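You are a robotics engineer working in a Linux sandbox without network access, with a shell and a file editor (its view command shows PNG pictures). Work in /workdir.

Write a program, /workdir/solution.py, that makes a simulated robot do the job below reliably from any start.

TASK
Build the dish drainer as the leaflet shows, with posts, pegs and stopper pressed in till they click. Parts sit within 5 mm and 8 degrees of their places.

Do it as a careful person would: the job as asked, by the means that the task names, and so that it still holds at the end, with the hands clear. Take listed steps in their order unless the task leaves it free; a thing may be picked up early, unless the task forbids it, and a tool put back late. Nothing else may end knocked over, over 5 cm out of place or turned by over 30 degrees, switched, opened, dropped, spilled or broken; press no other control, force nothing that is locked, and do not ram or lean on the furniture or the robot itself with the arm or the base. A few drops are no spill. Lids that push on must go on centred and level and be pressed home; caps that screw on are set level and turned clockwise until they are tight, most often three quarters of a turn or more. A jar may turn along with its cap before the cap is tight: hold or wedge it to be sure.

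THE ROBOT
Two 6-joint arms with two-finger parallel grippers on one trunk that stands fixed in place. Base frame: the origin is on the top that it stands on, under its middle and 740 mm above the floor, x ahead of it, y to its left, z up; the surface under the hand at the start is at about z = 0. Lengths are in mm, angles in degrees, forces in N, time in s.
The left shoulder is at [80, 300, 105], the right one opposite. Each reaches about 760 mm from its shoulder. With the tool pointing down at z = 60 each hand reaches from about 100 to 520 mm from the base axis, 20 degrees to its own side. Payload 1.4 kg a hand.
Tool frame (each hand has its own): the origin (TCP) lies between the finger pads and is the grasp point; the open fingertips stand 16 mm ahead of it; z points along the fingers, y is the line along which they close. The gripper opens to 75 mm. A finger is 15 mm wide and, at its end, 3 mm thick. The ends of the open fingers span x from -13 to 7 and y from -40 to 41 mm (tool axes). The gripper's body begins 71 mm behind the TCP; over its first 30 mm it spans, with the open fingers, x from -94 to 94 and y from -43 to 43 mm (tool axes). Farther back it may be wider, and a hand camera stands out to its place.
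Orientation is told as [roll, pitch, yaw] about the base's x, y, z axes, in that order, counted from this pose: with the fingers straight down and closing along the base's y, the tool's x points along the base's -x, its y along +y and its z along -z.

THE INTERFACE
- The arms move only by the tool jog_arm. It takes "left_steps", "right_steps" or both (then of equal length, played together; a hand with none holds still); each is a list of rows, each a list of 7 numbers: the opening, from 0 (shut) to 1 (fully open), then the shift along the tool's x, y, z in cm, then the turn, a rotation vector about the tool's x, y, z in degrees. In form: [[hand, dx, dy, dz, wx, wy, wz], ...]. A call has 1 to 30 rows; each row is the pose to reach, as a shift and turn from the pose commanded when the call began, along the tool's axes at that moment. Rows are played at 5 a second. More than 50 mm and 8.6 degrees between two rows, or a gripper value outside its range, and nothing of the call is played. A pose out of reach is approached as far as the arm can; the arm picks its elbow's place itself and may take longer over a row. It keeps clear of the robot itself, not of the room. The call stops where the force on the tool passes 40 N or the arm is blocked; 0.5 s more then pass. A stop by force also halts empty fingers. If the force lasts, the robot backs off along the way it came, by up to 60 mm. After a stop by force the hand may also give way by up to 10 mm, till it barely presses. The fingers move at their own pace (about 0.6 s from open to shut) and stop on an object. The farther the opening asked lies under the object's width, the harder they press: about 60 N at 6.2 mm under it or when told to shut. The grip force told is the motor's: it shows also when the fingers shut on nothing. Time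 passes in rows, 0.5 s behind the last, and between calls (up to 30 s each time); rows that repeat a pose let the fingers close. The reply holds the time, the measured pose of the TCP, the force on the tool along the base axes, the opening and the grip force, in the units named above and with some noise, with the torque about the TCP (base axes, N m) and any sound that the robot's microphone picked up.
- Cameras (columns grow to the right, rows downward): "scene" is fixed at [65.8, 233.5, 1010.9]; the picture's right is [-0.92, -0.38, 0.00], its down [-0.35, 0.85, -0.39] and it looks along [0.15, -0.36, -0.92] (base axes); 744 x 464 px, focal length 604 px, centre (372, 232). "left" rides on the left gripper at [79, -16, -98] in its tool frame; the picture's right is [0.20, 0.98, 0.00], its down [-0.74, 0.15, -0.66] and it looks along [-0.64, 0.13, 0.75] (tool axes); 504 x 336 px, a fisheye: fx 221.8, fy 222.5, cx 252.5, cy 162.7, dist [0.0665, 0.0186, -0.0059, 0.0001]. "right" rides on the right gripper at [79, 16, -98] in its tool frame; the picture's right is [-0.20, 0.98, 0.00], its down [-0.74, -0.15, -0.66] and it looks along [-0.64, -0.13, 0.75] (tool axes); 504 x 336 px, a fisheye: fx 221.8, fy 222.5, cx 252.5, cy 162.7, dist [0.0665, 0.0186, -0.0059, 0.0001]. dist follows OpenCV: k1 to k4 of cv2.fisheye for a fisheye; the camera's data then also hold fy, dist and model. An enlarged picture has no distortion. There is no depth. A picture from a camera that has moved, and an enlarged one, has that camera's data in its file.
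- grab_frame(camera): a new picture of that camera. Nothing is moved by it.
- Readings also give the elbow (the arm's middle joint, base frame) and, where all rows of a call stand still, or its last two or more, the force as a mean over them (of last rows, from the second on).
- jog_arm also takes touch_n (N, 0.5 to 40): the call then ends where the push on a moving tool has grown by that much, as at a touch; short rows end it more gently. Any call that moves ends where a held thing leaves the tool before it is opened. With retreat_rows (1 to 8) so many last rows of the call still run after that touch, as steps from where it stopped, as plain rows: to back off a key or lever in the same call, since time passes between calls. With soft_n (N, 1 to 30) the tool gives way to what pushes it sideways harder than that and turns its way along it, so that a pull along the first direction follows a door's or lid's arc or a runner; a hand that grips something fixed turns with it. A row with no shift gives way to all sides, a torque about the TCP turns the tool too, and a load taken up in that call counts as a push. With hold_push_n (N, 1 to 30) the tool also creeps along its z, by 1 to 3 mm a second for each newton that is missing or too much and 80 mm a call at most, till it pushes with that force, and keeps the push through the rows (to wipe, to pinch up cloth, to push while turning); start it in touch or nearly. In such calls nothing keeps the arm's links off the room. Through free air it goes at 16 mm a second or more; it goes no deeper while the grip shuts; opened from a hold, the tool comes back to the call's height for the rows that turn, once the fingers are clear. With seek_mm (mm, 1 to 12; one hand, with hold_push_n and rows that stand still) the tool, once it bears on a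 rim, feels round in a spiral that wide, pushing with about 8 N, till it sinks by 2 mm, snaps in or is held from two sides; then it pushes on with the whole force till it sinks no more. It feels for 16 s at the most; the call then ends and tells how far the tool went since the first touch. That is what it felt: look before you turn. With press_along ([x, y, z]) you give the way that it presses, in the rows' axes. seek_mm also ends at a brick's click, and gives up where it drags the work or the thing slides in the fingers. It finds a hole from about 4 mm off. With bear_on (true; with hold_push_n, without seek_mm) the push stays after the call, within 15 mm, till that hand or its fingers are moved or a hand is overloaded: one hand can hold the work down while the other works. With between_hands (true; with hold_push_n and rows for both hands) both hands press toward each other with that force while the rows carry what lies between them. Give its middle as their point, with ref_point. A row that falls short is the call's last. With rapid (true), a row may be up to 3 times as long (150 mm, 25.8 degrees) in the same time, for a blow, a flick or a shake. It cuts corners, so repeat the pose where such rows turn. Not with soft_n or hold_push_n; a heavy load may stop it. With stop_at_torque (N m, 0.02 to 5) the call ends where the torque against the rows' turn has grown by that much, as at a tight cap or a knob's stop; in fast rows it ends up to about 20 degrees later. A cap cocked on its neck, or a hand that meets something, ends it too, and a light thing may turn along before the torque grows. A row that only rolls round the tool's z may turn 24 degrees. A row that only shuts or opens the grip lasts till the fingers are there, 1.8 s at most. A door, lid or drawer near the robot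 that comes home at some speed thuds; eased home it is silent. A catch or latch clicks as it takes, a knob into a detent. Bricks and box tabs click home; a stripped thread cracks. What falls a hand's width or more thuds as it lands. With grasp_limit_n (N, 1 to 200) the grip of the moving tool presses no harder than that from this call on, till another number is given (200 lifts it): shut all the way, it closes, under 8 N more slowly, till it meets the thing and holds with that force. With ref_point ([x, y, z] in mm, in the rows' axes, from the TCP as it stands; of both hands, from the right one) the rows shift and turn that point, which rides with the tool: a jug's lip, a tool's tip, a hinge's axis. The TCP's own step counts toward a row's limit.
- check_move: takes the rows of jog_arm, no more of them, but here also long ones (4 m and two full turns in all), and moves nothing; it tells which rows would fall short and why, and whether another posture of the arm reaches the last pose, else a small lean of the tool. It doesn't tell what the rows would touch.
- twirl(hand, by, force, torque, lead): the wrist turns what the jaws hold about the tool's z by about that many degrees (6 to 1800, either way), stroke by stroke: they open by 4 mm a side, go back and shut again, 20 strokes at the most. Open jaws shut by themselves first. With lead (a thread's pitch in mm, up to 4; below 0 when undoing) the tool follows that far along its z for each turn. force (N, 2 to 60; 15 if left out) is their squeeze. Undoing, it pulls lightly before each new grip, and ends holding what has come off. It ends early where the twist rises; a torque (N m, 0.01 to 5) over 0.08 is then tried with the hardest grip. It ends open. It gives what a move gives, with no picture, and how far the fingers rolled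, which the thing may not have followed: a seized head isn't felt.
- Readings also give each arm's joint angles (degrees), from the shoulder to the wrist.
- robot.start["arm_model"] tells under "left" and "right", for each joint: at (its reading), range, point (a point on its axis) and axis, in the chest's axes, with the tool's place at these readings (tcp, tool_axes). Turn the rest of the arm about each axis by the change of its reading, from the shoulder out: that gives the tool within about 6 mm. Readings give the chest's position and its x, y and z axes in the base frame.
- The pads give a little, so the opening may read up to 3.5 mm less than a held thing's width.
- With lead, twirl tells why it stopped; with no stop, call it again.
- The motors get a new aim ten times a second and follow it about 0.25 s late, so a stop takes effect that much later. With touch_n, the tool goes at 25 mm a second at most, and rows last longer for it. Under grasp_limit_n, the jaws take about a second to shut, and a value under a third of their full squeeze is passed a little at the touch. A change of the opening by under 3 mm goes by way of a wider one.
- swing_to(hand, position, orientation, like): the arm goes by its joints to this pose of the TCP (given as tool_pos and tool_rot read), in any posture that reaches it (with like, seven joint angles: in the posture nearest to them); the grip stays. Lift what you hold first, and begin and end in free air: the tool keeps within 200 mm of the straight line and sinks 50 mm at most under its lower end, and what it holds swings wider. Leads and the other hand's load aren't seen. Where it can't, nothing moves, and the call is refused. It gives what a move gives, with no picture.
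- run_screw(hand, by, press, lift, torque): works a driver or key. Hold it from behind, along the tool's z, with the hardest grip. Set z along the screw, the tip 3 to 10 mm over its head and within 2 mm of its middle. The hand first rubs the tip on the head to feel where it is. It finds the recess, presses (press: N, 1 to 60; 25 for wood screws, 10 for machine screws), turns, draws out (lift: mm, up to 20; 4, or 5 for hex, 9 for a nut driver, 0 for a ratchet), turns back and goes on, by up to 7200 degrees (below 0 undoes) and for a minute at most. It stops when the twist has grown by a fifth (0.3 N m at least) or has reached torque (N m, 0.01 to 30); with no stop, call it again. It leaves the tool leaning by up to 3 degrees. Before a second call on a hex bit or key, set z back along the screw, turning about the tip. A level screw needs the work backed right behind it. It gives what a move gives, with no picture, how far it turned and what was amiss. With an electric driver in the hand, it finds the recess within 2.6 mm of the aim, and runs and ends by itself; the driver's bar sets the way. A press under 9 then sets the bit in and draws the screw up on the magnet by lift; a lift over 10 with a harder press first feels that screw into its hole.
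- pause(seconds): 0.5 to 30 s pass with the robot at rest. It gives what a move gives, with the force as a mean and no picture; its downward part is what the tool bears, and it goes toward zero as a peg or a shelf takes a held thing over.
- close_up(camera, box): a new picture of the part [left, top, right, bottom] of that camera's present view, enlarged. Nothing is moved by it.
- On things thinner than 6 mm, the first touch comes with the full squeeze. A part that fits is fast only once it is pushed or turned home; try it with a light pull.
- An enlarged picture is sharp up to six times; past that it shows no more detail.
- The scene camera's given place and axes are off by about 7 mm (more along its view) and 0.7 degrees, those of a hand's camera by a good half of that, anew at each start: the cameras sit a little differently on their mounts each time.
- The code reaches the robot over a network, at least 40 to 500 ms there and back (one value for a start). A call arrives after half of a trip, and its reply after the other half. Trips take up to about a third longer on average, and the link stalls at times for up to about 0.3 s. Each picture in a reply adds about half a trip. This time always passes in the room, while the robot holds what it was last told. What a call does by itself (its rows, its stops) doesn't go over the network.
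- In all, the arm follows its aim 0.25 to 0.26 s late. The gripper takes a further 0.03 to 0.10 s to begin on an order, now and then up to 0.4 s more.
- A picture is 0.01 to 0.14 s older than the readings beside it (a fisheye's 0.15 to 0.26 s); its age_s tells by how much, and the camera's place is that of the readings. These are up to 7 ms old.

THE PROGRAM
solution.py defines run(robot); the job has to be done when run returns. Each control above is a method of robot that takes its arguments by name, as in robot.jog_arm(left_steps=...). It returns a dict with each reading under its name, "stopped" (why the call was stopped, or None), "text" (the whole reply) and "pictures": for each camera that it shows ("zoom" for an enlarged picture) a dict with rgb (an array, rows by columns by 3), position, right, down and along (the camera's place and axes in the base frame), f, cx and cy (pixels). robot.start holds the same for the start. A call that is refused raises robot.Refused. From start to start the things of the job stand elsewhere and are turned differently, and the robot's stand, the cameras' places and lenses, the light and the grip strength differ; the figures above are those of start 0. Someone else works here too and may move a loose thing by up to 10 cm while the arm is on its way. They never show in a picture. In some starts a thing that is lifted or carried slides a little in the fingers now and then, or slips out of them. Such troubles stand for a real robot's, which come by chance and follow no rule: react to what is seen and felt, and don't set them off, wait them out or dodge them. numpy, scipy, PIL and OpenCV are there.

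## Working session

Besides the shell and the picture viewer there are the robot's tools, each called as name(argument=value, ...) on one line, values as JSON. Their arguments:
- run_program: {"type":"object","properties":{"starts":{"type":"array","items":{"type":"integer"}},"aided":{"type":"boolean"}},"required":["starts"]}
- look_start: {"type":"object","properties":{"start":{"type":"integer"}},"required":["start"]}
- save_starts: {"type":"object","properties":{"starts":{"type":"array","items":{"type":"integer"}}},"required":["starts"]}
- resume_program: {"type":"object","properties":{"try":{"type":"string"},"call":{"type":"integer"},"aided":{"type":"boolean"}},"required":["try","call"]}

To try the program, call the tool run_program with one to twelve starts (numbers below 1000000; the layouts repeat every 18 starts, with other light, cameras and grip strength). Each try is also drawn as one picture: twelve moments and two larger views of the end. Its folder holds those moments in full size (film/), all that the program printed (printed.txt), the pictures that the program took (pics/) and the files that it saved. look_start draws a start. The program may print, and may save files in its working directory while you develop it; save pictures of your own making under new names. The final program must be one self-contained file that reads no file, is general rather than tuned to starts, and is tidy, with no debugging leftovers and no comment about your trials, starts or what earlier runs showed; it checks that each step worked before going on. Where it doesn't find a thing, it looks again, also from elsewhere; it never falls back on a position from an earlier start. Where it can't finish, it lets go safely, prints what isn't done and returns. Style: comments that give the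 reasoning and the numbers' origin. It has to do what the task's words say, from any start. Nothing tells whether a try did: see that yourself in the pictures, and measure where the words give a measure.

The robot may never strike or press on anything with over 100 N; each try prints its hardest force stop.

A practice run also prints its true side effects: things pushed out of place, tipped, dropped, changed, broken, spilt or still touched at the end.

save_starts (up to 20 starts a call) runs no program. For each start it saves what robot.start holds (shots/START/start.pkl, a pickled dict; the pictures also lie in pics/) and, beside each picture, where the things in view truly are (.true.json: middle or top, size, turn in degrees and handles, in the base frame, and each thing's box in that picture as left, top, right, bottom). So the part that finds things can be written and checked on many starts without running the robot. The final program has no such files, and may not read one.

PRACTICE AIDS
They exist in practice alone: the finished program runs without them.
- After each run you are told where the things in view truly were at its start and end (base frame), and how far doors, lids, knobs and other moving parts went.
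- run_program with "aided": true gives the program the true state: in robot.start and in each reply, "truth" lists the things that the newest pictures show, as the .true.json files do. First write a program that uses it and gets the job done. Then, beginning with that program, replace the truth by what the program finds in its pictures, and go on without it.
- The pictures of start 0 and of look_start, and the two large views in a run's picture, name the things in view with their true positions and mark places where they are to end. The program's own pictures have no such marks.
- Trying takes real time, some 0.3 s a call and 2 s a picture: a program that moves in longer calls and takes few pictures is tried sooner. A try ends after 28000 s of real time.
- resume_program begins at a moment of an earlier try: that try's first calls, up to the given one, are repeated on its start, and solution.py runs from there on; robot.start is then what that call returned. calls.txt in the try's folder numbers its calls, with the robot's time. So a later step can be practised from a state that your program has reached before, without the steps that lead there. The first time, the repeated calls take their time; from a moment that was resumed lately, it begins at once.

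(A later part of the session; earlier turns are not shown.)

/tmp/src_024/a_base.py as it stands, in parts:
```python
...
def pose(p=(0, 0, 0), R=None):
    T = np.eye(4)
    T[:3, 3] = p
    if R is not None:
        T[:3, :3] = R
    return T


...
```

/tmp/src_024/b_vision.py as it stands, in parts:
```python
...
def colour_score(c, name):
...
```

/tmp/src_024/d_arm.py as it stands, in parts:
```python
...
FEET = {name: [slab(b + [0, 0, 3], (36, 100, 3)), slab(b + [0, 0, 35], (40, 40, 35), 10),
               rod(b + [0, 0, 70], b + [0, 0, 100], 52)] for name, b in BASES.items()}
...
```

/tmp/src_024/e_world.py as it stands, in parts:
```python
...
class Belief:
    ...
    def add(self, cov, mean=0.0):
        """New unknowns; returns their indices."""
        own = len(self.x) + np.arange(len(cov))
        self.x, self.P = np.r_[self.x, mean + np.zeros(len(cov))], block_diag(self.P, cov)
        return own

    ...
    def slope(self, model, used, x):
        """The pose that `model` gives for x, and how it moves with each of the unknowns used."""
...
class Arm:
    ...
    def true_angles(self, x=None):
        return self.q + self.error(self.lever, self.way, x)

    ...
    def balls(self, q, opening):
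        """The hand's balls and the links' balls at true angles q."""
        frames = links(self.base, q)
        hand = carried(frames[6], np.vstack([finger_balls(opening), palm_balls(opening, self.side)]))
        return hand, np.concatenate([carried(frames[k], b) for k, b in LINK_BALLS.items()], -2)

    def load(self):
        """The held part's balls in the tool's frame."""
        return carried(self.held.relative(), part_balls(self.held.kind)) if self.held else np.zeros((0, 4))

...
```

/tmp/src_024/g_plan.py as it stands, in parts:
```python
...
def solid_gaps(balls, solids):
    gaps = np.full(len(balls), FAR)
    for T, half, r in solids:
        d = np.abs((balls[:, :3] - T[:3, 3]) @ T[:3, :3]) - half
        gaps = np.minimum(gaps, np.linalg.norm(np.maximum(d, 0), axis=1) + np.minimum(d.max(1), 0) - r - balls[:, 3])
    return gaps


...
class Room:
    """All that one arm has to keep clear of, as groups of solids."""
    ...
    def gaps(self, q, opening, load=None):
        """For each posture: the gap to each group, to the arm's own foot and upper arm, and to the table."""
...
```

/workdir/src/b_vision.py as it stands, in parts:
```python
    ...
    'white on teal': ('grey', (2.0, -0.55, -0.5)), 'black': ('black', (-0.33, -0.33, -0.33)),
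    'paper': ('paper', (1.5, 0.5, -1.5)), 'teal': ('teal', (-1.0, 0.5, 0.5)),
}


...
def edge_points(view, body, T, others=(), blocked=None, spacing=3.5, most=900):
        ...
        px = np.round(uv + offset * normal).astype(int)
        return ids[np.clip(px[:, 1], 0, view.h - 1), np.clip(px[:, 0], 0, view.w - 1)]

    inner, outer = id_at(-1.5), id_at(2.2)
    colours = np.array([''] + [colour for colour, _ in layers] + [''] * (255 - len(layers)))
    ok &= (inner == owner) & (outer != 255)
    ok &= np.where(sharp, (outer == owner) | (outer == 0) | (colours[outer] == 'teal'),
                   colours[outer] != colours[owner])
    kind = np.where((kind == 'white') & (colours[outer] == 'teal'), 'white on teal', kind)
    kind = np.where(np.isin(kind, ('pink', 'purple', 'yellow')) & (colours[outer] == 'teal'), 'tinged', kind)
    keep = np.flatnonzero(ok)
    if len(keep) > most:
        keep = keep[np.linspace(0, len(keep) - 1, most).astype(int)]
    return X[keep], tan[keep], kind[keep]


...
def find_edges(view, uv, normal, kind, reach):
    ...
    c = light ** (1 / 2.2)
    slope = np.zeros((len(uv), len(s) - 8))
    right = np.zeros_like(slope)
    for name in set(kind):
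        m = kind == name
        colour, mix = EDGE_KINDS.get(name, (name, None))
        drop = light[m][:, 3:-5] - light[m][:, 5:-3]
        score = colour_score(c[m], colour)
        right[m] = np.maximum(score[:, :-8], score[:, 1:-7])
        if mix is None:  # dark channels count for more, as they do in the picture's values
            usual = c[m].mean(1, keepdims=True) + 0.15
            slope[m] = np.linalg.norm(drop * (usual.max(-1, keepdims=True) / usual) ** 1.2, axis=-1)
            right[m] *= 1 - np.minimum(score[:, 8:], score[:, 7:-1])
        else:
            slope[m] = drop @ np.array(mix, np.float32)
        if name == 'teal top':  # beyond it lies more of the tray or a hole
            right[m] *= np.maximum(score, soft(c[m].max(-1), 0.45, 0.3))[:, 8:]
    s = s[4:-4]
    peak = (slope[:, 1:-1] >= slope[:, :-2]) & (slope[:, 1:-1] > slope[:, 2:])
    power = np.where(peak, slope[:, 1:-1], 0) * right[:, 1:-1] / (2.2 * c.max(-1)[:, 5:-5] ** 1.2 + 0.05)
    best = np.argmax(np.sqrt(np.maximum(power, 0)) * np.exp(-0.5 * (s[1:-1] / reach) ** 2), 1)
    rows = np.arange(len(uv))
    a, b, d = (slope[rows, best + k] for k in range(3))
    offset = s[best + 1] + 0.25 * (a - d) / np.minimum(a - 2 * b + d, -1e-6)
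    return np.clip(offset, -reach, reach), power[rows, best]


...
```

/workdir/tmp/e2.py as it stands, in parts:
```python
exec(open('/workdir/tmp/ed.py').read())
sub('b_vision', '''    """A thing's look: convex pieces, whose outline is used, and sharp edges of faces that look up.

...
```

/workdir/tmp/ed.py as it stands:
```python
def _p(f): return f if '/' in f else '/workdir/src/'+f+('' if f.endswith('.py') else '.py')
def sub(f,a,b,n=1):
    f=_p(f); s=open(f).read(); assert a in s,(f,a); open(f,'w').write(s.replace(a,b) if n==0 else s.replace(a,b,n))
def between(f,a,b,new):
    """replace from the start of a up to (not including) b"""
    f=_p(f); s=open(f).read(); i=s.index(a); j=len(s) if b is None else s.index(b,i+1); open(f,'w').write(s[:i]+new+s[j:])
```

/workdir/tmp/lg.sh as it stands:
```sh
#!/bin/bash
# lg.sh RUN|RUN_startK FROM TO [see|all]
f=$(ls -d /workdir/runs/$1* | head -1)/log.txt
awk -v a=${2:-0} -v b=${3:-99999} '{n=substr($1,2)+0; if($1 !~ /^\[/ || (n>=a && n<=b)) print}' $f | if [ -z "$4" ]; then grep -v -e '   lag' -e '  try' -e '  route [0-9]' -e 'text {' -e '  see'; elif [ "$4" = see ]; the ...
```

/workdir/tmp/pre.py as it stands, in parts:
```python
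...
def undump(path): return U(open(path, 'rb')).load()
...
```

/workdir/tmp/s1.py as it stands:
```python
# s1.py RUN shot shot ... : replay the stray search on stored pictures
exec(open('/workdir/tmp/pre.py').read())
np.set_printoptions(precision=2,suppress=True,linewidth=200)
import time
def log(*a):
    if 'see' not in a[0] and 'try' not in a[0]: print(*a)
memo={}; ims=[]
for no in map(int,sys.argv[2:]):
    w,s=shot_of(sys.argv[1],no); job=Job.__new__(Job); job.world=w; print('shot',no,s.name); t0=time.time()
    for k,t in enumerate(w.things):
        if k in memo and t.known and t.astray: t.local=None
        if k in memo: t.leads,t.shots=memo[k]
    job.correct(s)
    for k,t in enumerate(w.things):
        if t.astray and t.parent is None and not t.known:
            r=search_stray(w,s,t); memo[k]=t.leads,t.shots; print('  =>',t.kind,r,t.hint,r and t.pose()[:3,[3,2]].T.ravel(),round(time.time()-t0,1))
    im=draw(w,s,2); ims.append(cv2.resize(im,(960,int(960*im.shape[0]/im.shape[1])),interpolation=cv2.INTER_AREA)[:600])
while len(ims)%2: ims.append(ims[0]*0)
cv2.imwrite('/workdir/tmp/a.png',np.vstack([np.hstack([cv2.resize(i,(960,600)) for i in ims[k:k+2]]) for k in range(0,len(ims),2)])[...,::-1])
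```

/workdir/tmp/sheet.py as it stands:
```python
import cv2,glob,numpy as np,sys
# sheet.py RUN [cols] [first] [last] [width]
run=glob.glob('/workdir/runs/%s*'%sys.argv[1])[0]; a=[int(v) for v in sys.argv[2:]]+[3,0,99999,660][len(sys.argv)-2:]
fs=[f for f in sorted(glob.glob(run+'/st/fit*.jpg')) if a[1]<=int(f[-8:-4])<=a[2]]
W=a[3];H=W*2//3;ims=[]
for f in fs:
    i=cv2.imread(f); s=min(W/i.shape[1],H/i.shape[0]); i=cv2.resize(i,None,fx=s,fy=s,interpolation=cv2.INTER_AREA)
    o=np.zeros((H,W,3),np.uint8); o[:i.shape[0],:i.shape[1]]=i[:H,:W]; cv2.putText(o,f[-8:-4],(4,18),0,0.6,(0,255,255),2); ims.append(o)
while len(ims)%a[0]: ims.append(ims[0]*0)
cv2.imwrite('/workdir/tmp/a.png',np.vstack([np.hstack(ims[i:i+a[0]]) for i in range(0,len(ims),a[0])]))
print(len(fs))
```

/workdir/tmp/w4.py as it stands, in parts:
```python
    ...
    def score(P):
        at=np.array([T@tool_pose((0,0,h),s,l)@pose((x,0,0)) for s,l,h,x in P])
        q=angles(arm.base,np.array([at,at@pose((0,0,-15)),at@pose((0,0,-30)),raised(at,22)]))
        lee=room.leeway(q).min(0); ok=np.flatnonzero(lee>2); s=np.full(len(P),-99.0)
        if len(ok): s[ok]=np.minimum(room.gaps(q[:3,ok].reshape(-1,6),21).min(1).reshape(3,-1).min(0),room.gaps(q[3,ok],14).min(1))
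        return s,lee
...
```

View /workdir/tmp/a.png

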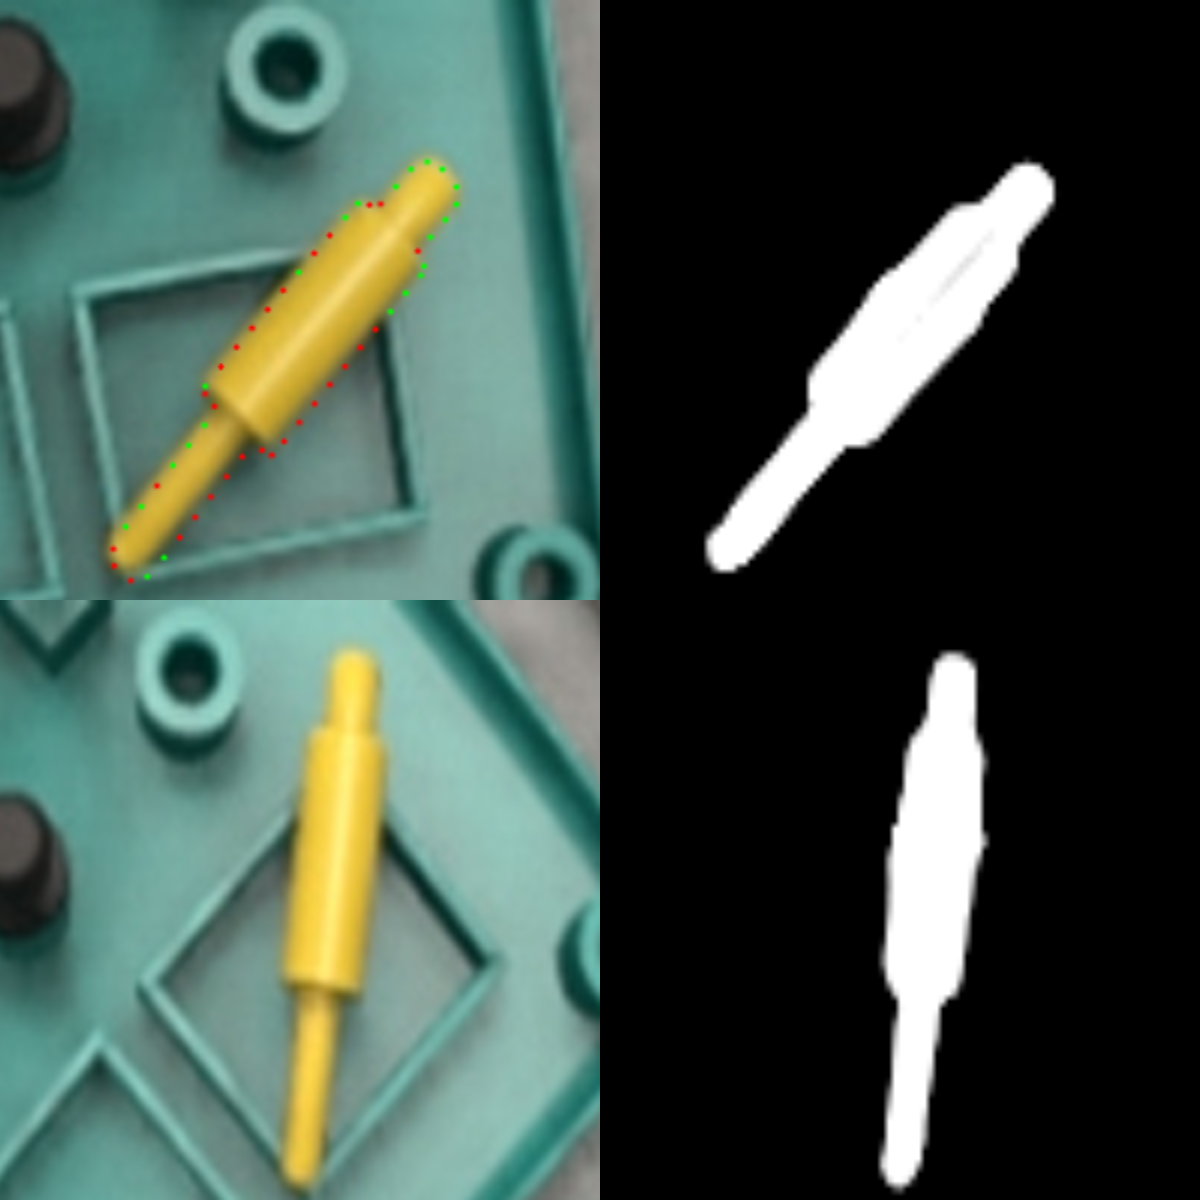

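```bash
cd /workdir && cat > tmp/e3.py <<'EOF'
exec(open('/workdir/tmp/ed.py').read())
sub('b_vision', '''    kind = np.where((kind == 'white') & (colours[outer] == 'teal'), 'white on teal', kind)
    kind = np.where(np.isin(kind, ('pink', 'purple', 'yellow')) & (colours[outer] == 'teal'), 'tinged', kind)
''', '''    on_tray = np.isin(kind, ('white', 'pink', 'purple', 'yellow')) & (colours[outer] == 'teal')
    kind = np.where(on_tray, np.char.add(kind, ' on teal'), kind)
''')
sub('b_vision', '''    'paper': ('paper', (1.5, 0.5, -1.5)), 'teal': ('teal', (-1.0, 0.5, 0.5)),
}''', '''    'paper': ('paper', (1.5, 0.5, -1.5)), 'teal': ('teal', (-1.0, 0.5, 0.5)),
    **{colour + ' on teal': (colour, None) for colour in ('pink', 'purple', 'yellow')},
}''')
sub('b_vision', '''        right[m] = np.maximum(score[:, :-8], score[:, 1:-7])
        if mix is None:  # dark channels count for more, as they do in the picture's values
            usual = c[m].mean(1, keepdims=True) + 0.15
            slope[m] = np.linalg.norm(drop * (usual.max(-1, keepdims=True) / usual) ** 1.2, axis=-1)
            right[m] *= 1 - np.minimum(score[:, 8:], score[:, 7:-1])
        else:
            slope[m] = drop @ np.array(mix, np.float32)
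''', '''        if mix is None:  # dark channels count for more, as they do in the picture's values
            usual = c[m].mean(1, keepdims=True) + 0.15
            slope[m] = np.linalg.norm(drop * (usual.max(-1, keepdims=True) / usual) ** 1.2, axis=-1)
            # The part may mirror the tray, or the tray may shine: one of the two scores tells them apart.
            scores = [score] + ([colour_score(c[m], 'tinged')] if name.endswith('on teal') else [])
            right[m] = np.max([np.maximum(v[:, :-8], v[:, 1:-7]) * (1 - np.minimum(v[:, 8:], v[:, 7:-1])) for v in scores], 0)
        else:
            slope[m] = drop @ np.array(mix, np.float32)
            right[m] = np.maximum(score[:, :-8], score[:, 1:-7])
''')
EOF
python3 tmp/e3.py; python3 tmp/s1.py 024_start27 191 194 196 | cut -c1-200;  tmp/lg.sh 024_start37 300 360 | cut -c1-420
```

```text
shot 191 scene
  lead post [ 485.4  -292.38    8.  ] [-0.77 -0.64  0.  ] 1.0 [(0.67, 24)] False []
  lead post [ 434.42 -337.52    8.  ] [0.77 0.64 0.  ] 1.0 [(0.64, 25)] False []
  lead post [ 479.47 -292.33   21.21] [-0.77 -0.63  0.02] 0.85 [(0.65, 23)] True (np.float64(0.5543478260869565), np.False_)
  lead post [ 425.97 -338.32   27.19] [0.76 0.65 0.03] 0.85 [(0.57, 23)] True (np.float64(0.4804347826086956), np.False_)
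  lead post [ 439.3  -329.05   17.2 ] [ 0.8   0.6  -0.06] 0.85 [(0.5, 24)] False False
  => post False (np.float64(0.5543478260869565), array([ 449.95, -316.43,   22.12])) False 1.4
shot 194 right
  lead post [ 482.95 -291.08   16.15] [-0.78 -0.63  0.01] 0.85 [(0.76, 51), (0.5, 24)] False []
  lead post [ 485.   -289.48    8.  ] [-0.78 -0.62  0.  ] 1.0 [(0.74, 50), (0.38, 24)] False []
  lead post [ 485.89 -288.88    8.  ] [-0.78 -0.62  0.  ] 1.0 [(0.76, 49), (0.42, 24)] False []
  lead post [ 482.88 -291.09   17.05] [-0.78 -0.63 -0.02] 0.85 [(0.69, 51), (0.54, 24)] False []
  lead post [ 486.75 -287.82    5.74] [-0.76 -0.62 -0.2 ] 0.85 [(0.76, 50), (0.21, 24)] False []
  lead post [ 431.02 -330.98    8.  ] [0.8 0.6 0. ] 1.0 [(0.62, 52), (0.38, 24)] False []
  lead post [ 430.78 -331.79    8.  ] [0.79 0.61 0.  ] 1.0 [(0.62, 52), (0.32, 25)] False []
  => post False (0.0, None) False 1.9
shot 196 right
  lead post [ 483.45 -296.71    8.  ] [-0.78 -0.63  0.  ] 1.0 [(0.86, 49), (0.58, 24)] False []
  lead post [ 482.23 -295.75   14.35] [-0.77 -0.64 -0.07] 0.85 [(0.88, 50), (0.38, 24)] False []
  lead post [ 430.38 -340.71    8.  ] [0.77 0.64 0.  ] 1.0 [(0.7, 47), (0.48, 25)] False []
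  lead post [ 431.   -339.74    8.  ] [0.77 0.63 0.  ] 1.0 [(0.71, 48), (0.5, 24)] False []
  lead post [ 428.28 -335.65   19.46] [ 0.81  0.55 -0.23] 0.85 [(0.63, 49), (0.6, 25)] False []
  lead post [ 429.08 -336.34   17.5 ] [ 0.79  0.62 -0.02] 0.85 [(0.48, 48), (0.75, 24)] False []
  => post False (0.0, None) False 1.7
[300 1308]  put cost [1.45]
[300 1308]  near 2.0 14.0
[303 1341]  tips [[-6.2, 2.4, 29.0], [-6.3, 2.4, 27.6]] 0.61
[304 1347]  aim  [[-0.1, 0.1, 15.1], [-0.1, 0.1, 14.9]]
[305 1351]  tips [[0.0, 0.8, 15.0], [0.1, 0.8, 14.7]] 0.58
[306 1362]  pushed [[-0.0, 0.7, 11.8], [-0.2, 0.8, 11.7]] [-3.7 -0.6  3.5] False
[306 1362]  in [[-0.0, 0.7, 11.8], [-0.2, 0.8, 11.7]] [-3.7 -0.6  3.5] False
[309 1375]  tips [[-0.0, 1.7, 33.4], [-0.3, 1.9, 33.0]] 0.55
[313 1403]  aside [[0.6, 1.2, 34.6], [-0.0, 1.7, 34.0]] 0.31 True
[314 1409]  aim  [[0.5, 1.1, 16.0], [0.5, 1.2, 15.7]]
[315 1412]  tips [[0.5, 1.4, 16.1], [0.5, 1.4, 15.8]] 0.39
[316 1418]  aim  [[1.0, -0.5, 16.0], [0.8, -0.3, 16.0]]
[317 1422]  tips [[1.1, -0.1, 16.1], [0.9, 0.1, 16.1]] 0.4
[318 1429]  pushed [[0.6, -0.9, 0.3], [0.3, -0.7, 0.4]] [-0.2 -0.3  8.3] True
[318 1429]  in [[0.6, -0.9, 0.3], [0.3, -0.7, 0.4]] [-0.2 -0.3  8.3] True
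[320 1432]   swing refused
[322 1440] MARK done 13 cup
[323 1444] PLAN cup right 4.3 [ 0.  25.5 79. ] [ 0.57  0.   -0.82] [ 564.51 -407.98    0.  ] [0. 0. 1.] 18 
[324 1447]  near 2.7 13.5
[328 1464]  pre [ 3.57 -7.01  2.2   1.11  1.55  0.1 ]
[330 1470]  pre [ 2.01  1.39 -0.43 -0.15  0.48  0.23]
[331 1473]  at [ 1.2   1.39  1.27  0.05 -0.17  0.21] [-2.4  1.   0.5]
[332 1475]  shut 2.1 [ 1.73  1.24  0.74  0.02 -0.06  0.44] [-7.5  1.4  0.5]
[333 1478]  put cost [1.43]
[333 1478]  near 1.5 14.0
[336 1501]  tips [[-1.2, 2.3, 22.5], [-0.7, 1.9, 22.1]] 0.67
[337 1507]  aim  [[-1.2, -2.9, 15.9], [-1.2, -2.8, 16.3]]
[338 1511]  tips [[-1.0, -2.1, 16.1], [-1.1, -2.0, 16.5]] 0.64
[339 1517]  aim  [[-0.1, 0.1, 15.1], [-0.1, 0.1, 14.9]]
[340 1522]  tips [[0.2, 1.1, 15.2], [0.2, 1.1, 15.0]] 0.63
[341 1534]  pushed [[-0.0, -0.2, 8.3], [-0.2, -0.0, 8.1]] [-0.4 -0.2  3.1] False
[342 1540]  in [[-0.0, 0.4, -0.4], [-0.2, 0.5, -0.7]] [ 0.7 -1.2 13. ] True
[346 1550] MARK done 14 cup
[347 1554] PLAN long rail right 4.6 [27.8   0.   19.55] [ 0.57  0.   -0.82] [100.86 -82.82   0.  ] [-0.  0.  1.] 18 
[348 1559]  near 1.2 12.2
[350 1571]  pre [-5.32  0.26  0.95 -0.11 -0.62  1.03]
[351 1576] TROUBLE something holds the right arm back
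[351 1576] MARK trouble
[355 1583]   STOP the right upper arm leant on something, up to 65 N / hardest press of base, trunk or arm so far: 60 N / stops so far: 1 / stopped in row 6 (right hand): the arm was blocked (upper arm on something outside); the c
[356 1585] TROUBLE stopped in row 6 (right hand): the arm was blocked (upper arm on something outside); the commanded pose is now the measured one
[356 1585] MARK trouble
[359 1588]   STOP the right upper arm leant on something, up to 47 N / hardest press of base, trunk or arm so far: 60 N / stops so far: 2 / stopped in row 3 (right hand): the arm was blocked (upper arm on something outside); the c
```

```bash
cd /workdir && python3 tmp/sheet.py 024_start37 3 340 392 640; python3 - <<'EOF'
import pickle
rec=pickle.load(open('/workdir/runs/024_start37/rec.pkl','rb'))
for n,k,a,r,t in rec:
    if 347<=n<=392 and 'right_tool_pos' in r: print(n,k,len(a.get('right_steps',[])),r['t'],r['right_tool_pos'],r['right_joint angles'],r['right_elbow'],r['right_ft_force'],(r['stopped'] or '')[:60])
EOF
```

```text
6
348 jog_arm 2 861.6 [372.4, -231.7, 113.6] [1.7, 5.5, 0.0, 102.8, 67.8, 55.0, -92.0] [106.3, -299.4, 369.4] [-2.1, 0.5, -2.3] 
349 jog_arm 30 868.7 [105.4, -61.6, 50.9] [79.0, -29.7, 0.0, 148.4, 24.4, 87.4, -8.4] [38.4, -411.1, 335.5] [1.5, -0.1, 1.5] 
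351 jog_arm 15 874.0 [104.9, -47.9, 29.5] [79.9, -22.6, 0.0, 149.4, 17.3, 88.2, -6.8] [45.9, -377.9, 350.1] [2.0, 1.8, 28.9] 
352 swing_to 0 875.1 [105.0, -47.9, 29.5] [79.9, -22.6, 0.0, 149.4, 17.3, 88.2, -6.8] [45.9, -377.9, 350.1] [2.4, 1.8, 29.2] 
353 swing_to 0 876.2 [105.3, -47.3, 30.7] [79.8, -22.7, 0.0, 149.2, 17.5, 88.2, -6.9] [45.9, -377.9, 350.1] [1.5, 2.1, 12.3] 
354 jog_arm 4 877.9 [104.6, -65.4, 60.8] [78.8, -31.3, 0.0, 146.8, 27.7, 87.3, -7.4] [38.7, -416.1, 330.5] [-2.1, 0.2, -2.7] 
355 jog_arm 10 879.8 [104.3, -64.5, 102.4] [78.4, -42.9, 0.0, 146.9, 28.6, 86.6, -7.6] [29.2, -456.1, 298.0] [0.8, -0.8, -1.7] stopped in row 6 (right hand): the arm was blocked (upper ar
356 swing_to 0 881.0 [105.7, -64.1, 102.4] [78.3, -42.7, 0.0, 146.8, 28.5, 86.9, -7.5] [29.2, -455.8, 296.7] [-1.6, -0.2, -1.8] 
357 swing_to 0 882.0 [105.7, -64.0, 102.6] [78.3, -42.7, 0.0, 146.8, 28.5, 86.9, -7.5] [29.2, -455.8, 296.7] [-1.0, -0.1, -2.5] 
358 swing_to 0 883.2 [105.8, -64.0, 102.5] [78.3, -42.7, 0.0, 146.8, 28.5, 87.0, -7.5] [29.2, -455.8, 296.7] [-0.2, 0.2, -0.3] 
359 jog_arm 4 884.5 [105.2, -72.5, 101.8] [77.6, -43.3, 0.0, 146.1, 31.8, 86.3, -7.6] [25.2, -457.3, 298.1] [0.1, 7.8, 0.4] stopped in row 3 (right hand): the arm was blocked (upper ar
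360 swing_to 0 885.6 [105.4, -70.5, 102.5] [77.6, -43.1, 0.0, 146.1, 31.2, 86.3, -7.5] [25.1, -457.6, 295.5] [-0.9, 1.9, -1.1] 
361 jog_arm 7 886.9 [107.6, -75.6, 99.5] [76.1, -43.6, 0.0, 146.4, 32.1, 85.4, -7.7] [19.8, -456.6, 295.9] [5.8, -0.1, -0.4] stopped in row 3 (right hand): the arm was blocked (upper ar
362 swing_to 0 888.0 [108.5, -74.5, 99.6] [76.5, -43.4, 0.0, 146.4, 31.8, 86.1, -7.6] [19.1, -459.3, 293.8] [-0.4, 0.4, -0.2] 
363 swing_to 0 889.1 [108.5, -74.5, 99.6] [76.5, -43.4, 0.0, 146.4, 31.8, 86.1, -7.6] [19.1, -459.3, 293.8] [0.1, 0.9, -0.6] 
364 swing_to 0 890.2 [108.7, -74.5, 99.6] [76.5, -43.4, 0.0, 146.4, 31.8, 86.1, -7.6] [19.1, -459.3, 293.8] [0.0, 0.1, 0.5] 
365 jog_arm 4 891.7 [111.9, -80.0, 105.0] [74.7, -44.1, 0.0, 145.1, 34.3, 85.1, -7.9] [17.5, -460.1, 295.1] [-0.8, 8.7, 3.0] stopped in row 3 (right hand): the arm was blocked (upper ar
366 swing_to 0 892.8 [112.4, -79.4, 104.5] [74.8, -43.9, 0.0, 145.2, 34.1, 85.3, -8.0] [16.5, -458.4, 296.2] [0.6, 2.5, -0.3] 
367 jog_arm 7 894.2 [114.8, -80.3, 104.3] [73.2, -44.2, 0.0, 145.4, 34.0, 84.0, -8.4] [10.4, -459.6, 295.0] [6.0, -0.7, -0.5] stopped in row 3 (right hand): the arm was blocked (upper ar
368 swing_to 0 895.3 [116.2, -80.6, 104.1] [73.1, -44.2, 0.0, 145.5, 33.9, 84.4, -8.3] [10.4, -459.6, 295.0] [-0.6, 0.2, 0.4] 
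369 swing_to 0 896.4 [115.8, -80.5, 104.1] [73.0, -44.2, 0.0, 145.5, 33.9, 84.1, -8.3] [10.4, -459.6, 295.0] [-1.9, 1.5, 0.7] 
370 swing_to 0 897.5 [115.9, -80.6, 104.1] [73.0, -44.1, 0.0, 145.5, 33.9, 84.1, -8.3] [10.4, -459.6, 295.0] [-0.4, 0.7, 0.3] 
371 jog_arm 4 899.3 [115.4, -81.2, 108.1] [72.9, -44.3, 0.0, 144.5, 35.1, 83.8, -8.6] [10.4, -459.6, 295.0] [1.3, 5.0, -0.6] stopped in row 3 (right hand): the arm was blocked (forearm 
372 swing_to 0 900.4 [115.2, -81.2, 107.8] [72.9, -44.2, 0.0, 144.5, 35.1, 83.7, -8.6] [10.4, -459.6, 295.0] [0.5, 1.4, 0.0] 
373 jog_arm 7 901.7 [117.2, -82.0, 108.5] [71.6, -44.4, 0.0, 144.6, 35.0, 82.6, -9.1] [8.4, -455.5, 292.6] [9.6, -0.4, -0.7] stopped in row 3 (right hand): the arm was blocked (forearm 
374 swing_to 0 902.8 [117.8, -81.9, 107.7] [71.7, -44.5, 0.0, 144.8, 34.8, 83.0, -9.1] [10.3, -458.5, 294.4] [1.3, 5.8, 3.9] 
375 swing_to 0 903.9 [117.7, -81.9, 107.7] [71.8, -44.5, 0.0, 144.8, 34.8, 83.0, -9.1] [10.3, -458.5, 294.4] [1.5, 7.5, 3.2] 
376 swing_to 0 905.0 [117.6, -81.8, 107.4] [71.8, -44.4, 0.0, 144.8, 34.8, 83.0, -9.1] [8.7, -457.9, 294.2] [0.3, 2.2, 0.6] 
377 jog_arm 4 906.6 [121.2, -85.9, 113.9] [69.6, -44.7, 0.0, 143.3, 37.0, 81.5, -9.7] [3.7, -455.4, 294.7] [6.5, 4.0, 3.3] stopped in row 4 (right hand): the arm was blocked (forearm 
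378 swing_to 0 907.7 [122.3, -85.7, 113.5] [69.7, -44.6, 0.0, 143.4, 36.8, 82.0, -9.6] [1.1, -453.9, 294.7] [0.4, 1.0, -0.7] 
379 jog_arm 6 909.4 [124.3, -86.5, 114.4] [68.6, -45.0, 0.0, 143.4, 36.8, 81.1, -10.0] [-4.1, -454.0, 293.2] [0.0, 0.7, 0.0] stopped in row 3 (right hand): the arm was blocked (forearm 
380 swing_to 0 910.6 [125.4, -87.0, 114.3] [68.2, -45.0, 0.0, 143.4, 36.8, 81.0, -10.1] [-1.5, -455.7, 293.8] [1.3, 1.3, -0.7] 
381 swing_to 0 911.7 [125.3, -87.0, 114.3] [68.3, -45.0, 0.0, 143.4, 36.8, 81.0, -10.1] [-1.5, -455.7, 293.8] [-0.3, 0.5, -0.6] 
382 swing_to 0 912.7 [125.4, -87.1, 114.2] [68.3, -44.9, 0.0, 143.4, 36.9, 81.1, -10.1] [-1.5, -455.7, 293.8] [0.7, -0.3, 0.1] 
383 jog_arm 4 914.2 [126.4, -91.5, 120.0] [67.0, -45.2, 0.0, 141.8, 39.5, 80.2, -10.7] [-4.6, -456.3, 290.6] [8.3, -2.4, 0.1] stopped in row 4 (right hand): the arm was blocked (forearm 
384 swing_to 0 915.3 [126.7, -91.8, 119.5] [67.0, -45.2, 0.0, 141.9, 39.5, 80.4, -10.6] [-4.6, -456.3, 290.6] [1.0, -0.4, -0.7] 
385 jog_arm 6 916.7 [129.0, -93.2, 120.8] [65.3, -45.6, 0.0, 141.9, 39.5, 78.9, -11.1] [-9.8, -452.2, 291.7] [1.6, 2.4, 2.7] stopped in row 3 (right hand): the arm was blocked (forearm 
386 swing_to 0 917.9 [131.0, -93.7, 120.3] [65.4, -45.5, 0.0, 141.9, 39.5, 79.7, -11.0] [-9.8, -452.2, 291.7] [-1.0, -0.3, -0.4] 
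388 jog_arm 2 922.4 [130.3, -93.1, 120.6] [65.4, -45.4, 0.0, 141.9, 39.5, 79.5, -11.0] [-9.8, -452.2, 291.7] [-1.6, -0.4, -0.5] 
389 jog_arm 13 926.0 [102.8, -73.3, 54.6] [80.7, -11.4, 0.0, 130.3, 46.3, 90.1, -7.0] [53.7, -330.0, 366.2] [0.3, -1.6, -0.7] 
391 jog_arm 14 931.2 [103.1, -66.6, 23.4] [80.8, -7.2, 0.0, 134.3, 38.2, 90.1, -6.7] [57.8, -314.1, 366.5] [1.2, 0.7, 1.7] 
392 jog_arm 2 932.8 [102.6, -66.4, 23.5] [81.0, -7.2, 0.0, 134.3, 38.2, 90.3, -6.4] [57.8, -314.1, 366.5] [0.4, 0.1, 0.5] 
```

View /workdir/tmp/a.png

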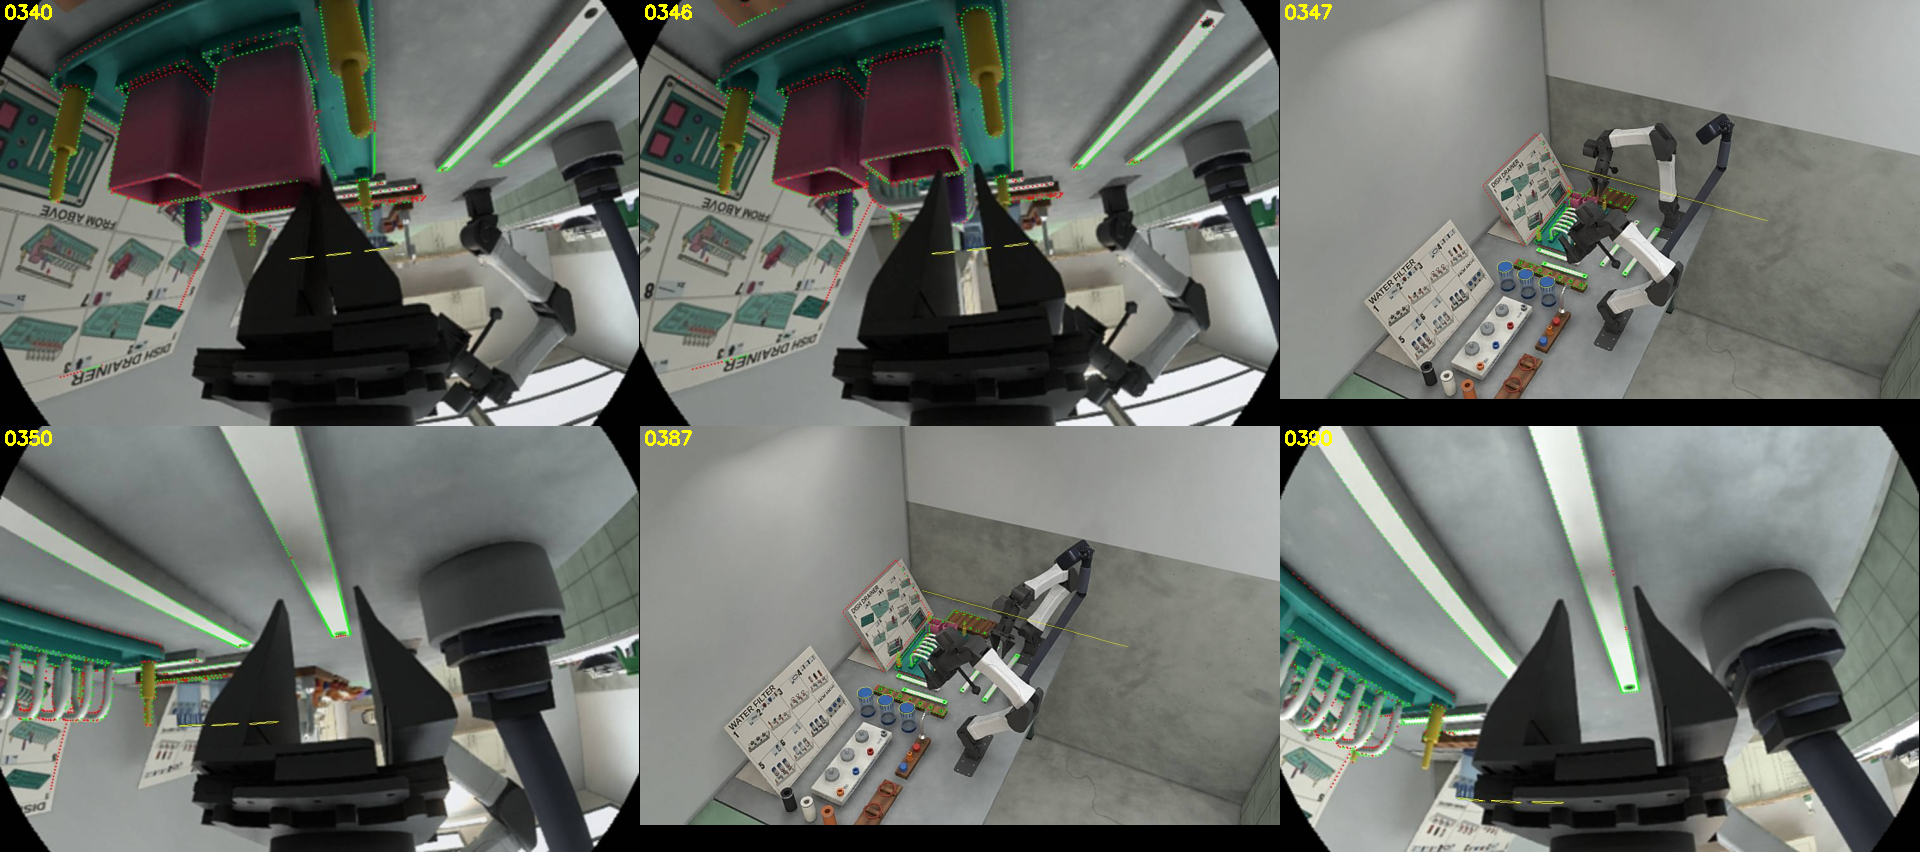

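```bash
cd /workdir && tmp/lg.sh 024_start37 347 353 all | cut -c1-250; cat tmp/w3.py; python3 - <<'EOF'
import pickle
rec=pickle.load(open('/workdir/runs/024_start37/rec.pkl','rb'))
for n,k,a,r,t in rec:
    if n in (351,): print(r['text'])
EOF
```

```text
[347 1554] PLAN long rail right 4.6 [27.8   0.   19.55] [ 0.57  0.   -0.82] [100.86 -82.82   0.  ] [-0.  0.  1.] 18 
[348 1559]  near 1.2 12.2
[348 1559]   route 3 0 12.2 [12.31 12.23] [111.95  44.12] 120 False
[349 1567]    lag [-0.11  0.15 -0.07 -0.07 -0.07  0.24] [ 1.  1.  1. -1.  1.  1.] band [0.06 0.03 0.23 0.42 0.35 0.28] bias [ 0.05 -0.4   0.14 -0.01 -0.09  0.1 ] [ 1.5 -0.1  1.5]
[350 1571]   see right tray 0.48 161 [ 0.28 -0.15  0.53 -0.02  0.37 -0.04] [ 418.79 -106.98   -0.74] False
[350 1571]   see right holder 0.6 33 [ 0.27  1.14  2.73  0.26 -0.1   0.01] [365.65 189.72   0.29] True
[350 1571]   see right long rail 0.98 159 [-0.01  0.22 -0.11  0.26 -0.51 -0.45] [196.87 -92.48  -0.  ] True
[350 1571]   see right short rail 0.88 30 [ 0.08 -0.17 -0.15  0.    0.07 -0.04] [388.74  86.15  -0.3 ] True
[350 1571]   see right short rail 0.95 21 [-0.02  0.03  0.03  0.01  0.04 -0.01] [330.68 141.37   0.06] True
[350 1571]   see right long rail 0.98 216 [ 2.47  1.5   1.3   0.16 -0.25 -0.06] [100.24 -80.6    0.32] True
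[350 1571]  pre [-5.32  0.26  0.95 -0.11 -0.62  1.03]
[351 1576]    lag [-0.09  1.13  0.46 -3.33 -0.37  0.07] [ 1.  1.  1. -1.  1.  1.] band [0.03 0.06 0.21 0.44 0.33 0.32] bias [ 0.01 -0.35  0.11 -0.04 -0.12  0.19] [ 2.   1.8 28.9]
[351 1576] TROUBLE something holds the right arm back
[351 1576] MARK trouble
exec(open('/workdir/tmp/pre.py').read())
np.set_printoptions(precision=1,suppress=True,linewidth=200)
log=lambda *a:None
run,name,mark,kind=sys.argv[1:5]; calls=list(map(int,sys.argv[5:]))
d=glob.glob('/workdir/runs/'+run+'*')[0]
rec=pickle.load(open(d+'/rec.pkl','rb')); job=undump(d+'/st/job%04d.pkl'%int(mark)); w=job.world; arm=w.arms[name]
cmd=None
for n,k,a,r,t in rec:
    if k=='swing_to' and a['hand']==name: cmd=pose(a['position'],Rotation.from_euler('xyz',a['orientation'],degrees=True).as_matrix()@DOWN)
    if k=='jog_arm' and name+'_steps' in a and cmd is not None:
        P=[cmd@pose(np.array(s[1:4])*10,rot(np.radians(s[4:]))) for s in a[name+'_steps']]; cmd=P[-1]
        if n in calls:
            def true(T): q=angles(arm.base,T); return links(arm.base,q+arm.error(arm.levers(q),0))[6],q
            part=min([p for p in w.all(kind) if p.known],key=lambda p:np.linalg.norm((inv(p.pose())@true(cmd)[0])[1,3]))
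            print('call',n)
            for T in P+[read_pose(r,name)]:
                X,q=true(T); print((inv(part.pose())@X@pose((0,0,16)))[:3,3],np.degrees(q))
            print(r[name+'_ft_force'],r[name+'_wrist_torque'],r[name+'_joint angles'])
t: 874.0
left_tool_pos: [209.3, 278.1, 269.5]
left_tool_rot: [1.3, -44.9, -10.1]
left_ft_force: [0.2, -0.4, -0.7]
left_mean force: [0.42, -0.17, 0.42]
left_wrist_torque: [-0.02, -0.05, -0.02]
left_grip_width: 75.0
left_grasp_force: 0.0
left_joint angles: [9.4, -44.8, 0.0, 103.5, 76.4, 90.9, -0.5]
left_elbow: [-105.4, 326.5, 293.4]
right_tool_pos: [104.9, -47.9, 29.5]
right_tool_rot: [-3.1, -35.8, 88.3]
right_ft_force: [2.0, 1.8, 28.9]
right_mean force: [1.27, 1.9, 29.89]
right_wrist_torque: [-4.36, 0.82, 0.15]
right_grip_width: 35.9
right_grasp_force: 0.1
right_joint angles: [79.9, -22.6, 0.0, 149.4, 17.3, 88.2, -6.8]
right_elbow: [45.9, -377.9, 350.1]
right joints allow a turn about the tool's z of: [130.0, -20.0]
chest position: [0.1, 0.1, 105.1]
chest axes: [[1.0, 0.0, 0.0], [0.0, 1.0, 0.0], [0.0, 0.0, 1.0]]
```

```bash
cd /workdir && cat > tmp/w8.py <<'EOF'
exec(open('/workdir/tmp/pre.py').read())
np.set_printoptions(precision=0,suppress=True,linewidth=200)
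log=lambda *a:None
job=undump('/workdir/runs/024_start37/st/job0351.pkl'); w=job.world; arm=w.arms['right']
q=arm.true_angles(); print(np.degrees(q), arm.pose()[:3,3], w.wall)
hand,limbs=arm.balls(q,36)
for name,B in (('palm',hand[-22:]),('limbs',limbs)):
    for b,g in zip(B,solid_gaps(B,FEET['right'])): print(name,b,round(g),round(b[2]-b[3]))
print(Room(w,arm).gaps(q[None],36))
job=undump('/workdir/runs/024_start37/st/job0356.pkl'); w=job.world; arm=w.arms['right']
print(Room(w,arm).gaps(arm.true_angles()[None],36)); print(arm.balls(arm.true_angles(),36)[1][4:8])
job=undump('/workdir/runs/024_start37/st/job0380.pkl'); w=job.world; arm=w.arms['right']
print(Room(w,arm).gaps(arm.true_angles()[None],36)); print(arm.balls(arm.true_angles(),36)[1][4:8])
EOF
python3 tmp/w8.py; ls runs/024_start37/film | head -20
```

```text
[ 79. -23. 137.  33.  -3.  -5.] [102. -61.  21.] [array([  76., -493.,    0.]), array([ 474., -494.,    0.])]
palm [131. -89.  73.  14.] 40 59
palm [149. -49. 135.  18.] 40 117
palm [126. -47. 135.  18.] 40 117
palm [103. -45. 135.  18.] 40 117
palm [ 80. -43. 135.  18.] 40 117
palm [ 57. -41. 135.  18.] 40 117
palm [146. -76. 117.  18.] 40 99
palm [123. -74. 117.  18.] 40 99
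palm [100. -72. 117.  18.] 40 99
palm [ 78. -70. 117.  18.] 40 99
palm [ 55. -68. 117.  18.] 40 99
palm [ 144. -104.   99.   18.] 40 81
palm [ 121. -102.   99.   18.] 40 81
palm [  98. -100.   98.   18.] 40 80
palm [ 75. -98.  98.  18.] 40 80
palm [ 52. -96.  98.  18.] 40 80
palm [  79. -127.  106.   15.] 40 91
palm [  78. -148.   92.   15.] 40 77
palm [  76. -169.   78.   15.] 40 63
palm [  74. -186.   60.   24.] 32 36
palm [ 99. -89. 144.  38.] 40 106
palm [  97. -110.  175.   38.] 40 137
limbs [  61. -296.  142.   42.] -52 100
limbs [  57. -313.  183.   42.] -10 141
limbs [  54. -330.  225.   42.] 34 183
limbs [  51. -348.  266.   42.] 40 224
limbs [  47. -365.  307.   42.] 40 265
limbs [  44. -382.  348.   52.] 40 296
limbs [  55. -324.  371.   50.] 40 321
limbs [  65. -277.  355.   40.] 40 315
limbs [  71. -247.  331.   40.] 40 291
limbs [  76. -217.  306.   40.] 40 266
limbs [  82. -186.  282.   40.] 40 242
limbs [  89. -156.  246.   44.] 40 202
limbs [  99. -105.  250.   35.] 40 215
limbs [103. -83. 206.  38.] 40 168
limbs [108. -57. 223.  34.] 40 189
[[40. 40. 40. 40.  9. 40. 40. 40. 40. 40. 40. 40. 40. 40. 40. 40. 40. 40. 40. 40. 40. 40. 40. 29. 40. 40. 40. 40. 40. 40. 40. 40. 32. 30.  7.]]
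[[ 40.  40.  40.  40.  40.  40.  40.  40.  40.  40.  40.  40.  40.  40.  40.  40.  40.  40.  40.  40.  40.  40.  40.  40.  40.  40.  40.  40.  40.  40. -21.  40.  21.   2.  40.]]
[[  31. -428.  265.   42.]
 [  25. -457.  297.   52.]
 [  35. -413.  341.   50.]
 [  46. -364.  345.   40.]]
[[ 40.  40.  40.  40.  40.  40.  40.  40.  40.  40.  40.  40.  40.  40.  40.  40.  40.  40.  40.  40.  40.  40.  40.  40.  40.  40.  40.  40.  40.  40. -20.  40.   7. -13.  40.]]
[[   7. -427.  259.   42.]
 [  -6. -456.  289.   52.]
 [  10. -418.  338.   50.]
 [  30. -372.  347.   40.]]
00_0s.png
01_105s.png
02_239s.png
03_399s.png
04_609s.png
05_790s.png
06_967s.png
07_1078s.png
08_1153s.png
09_1228s.png
10_1303s.png
11_1374s.png
```

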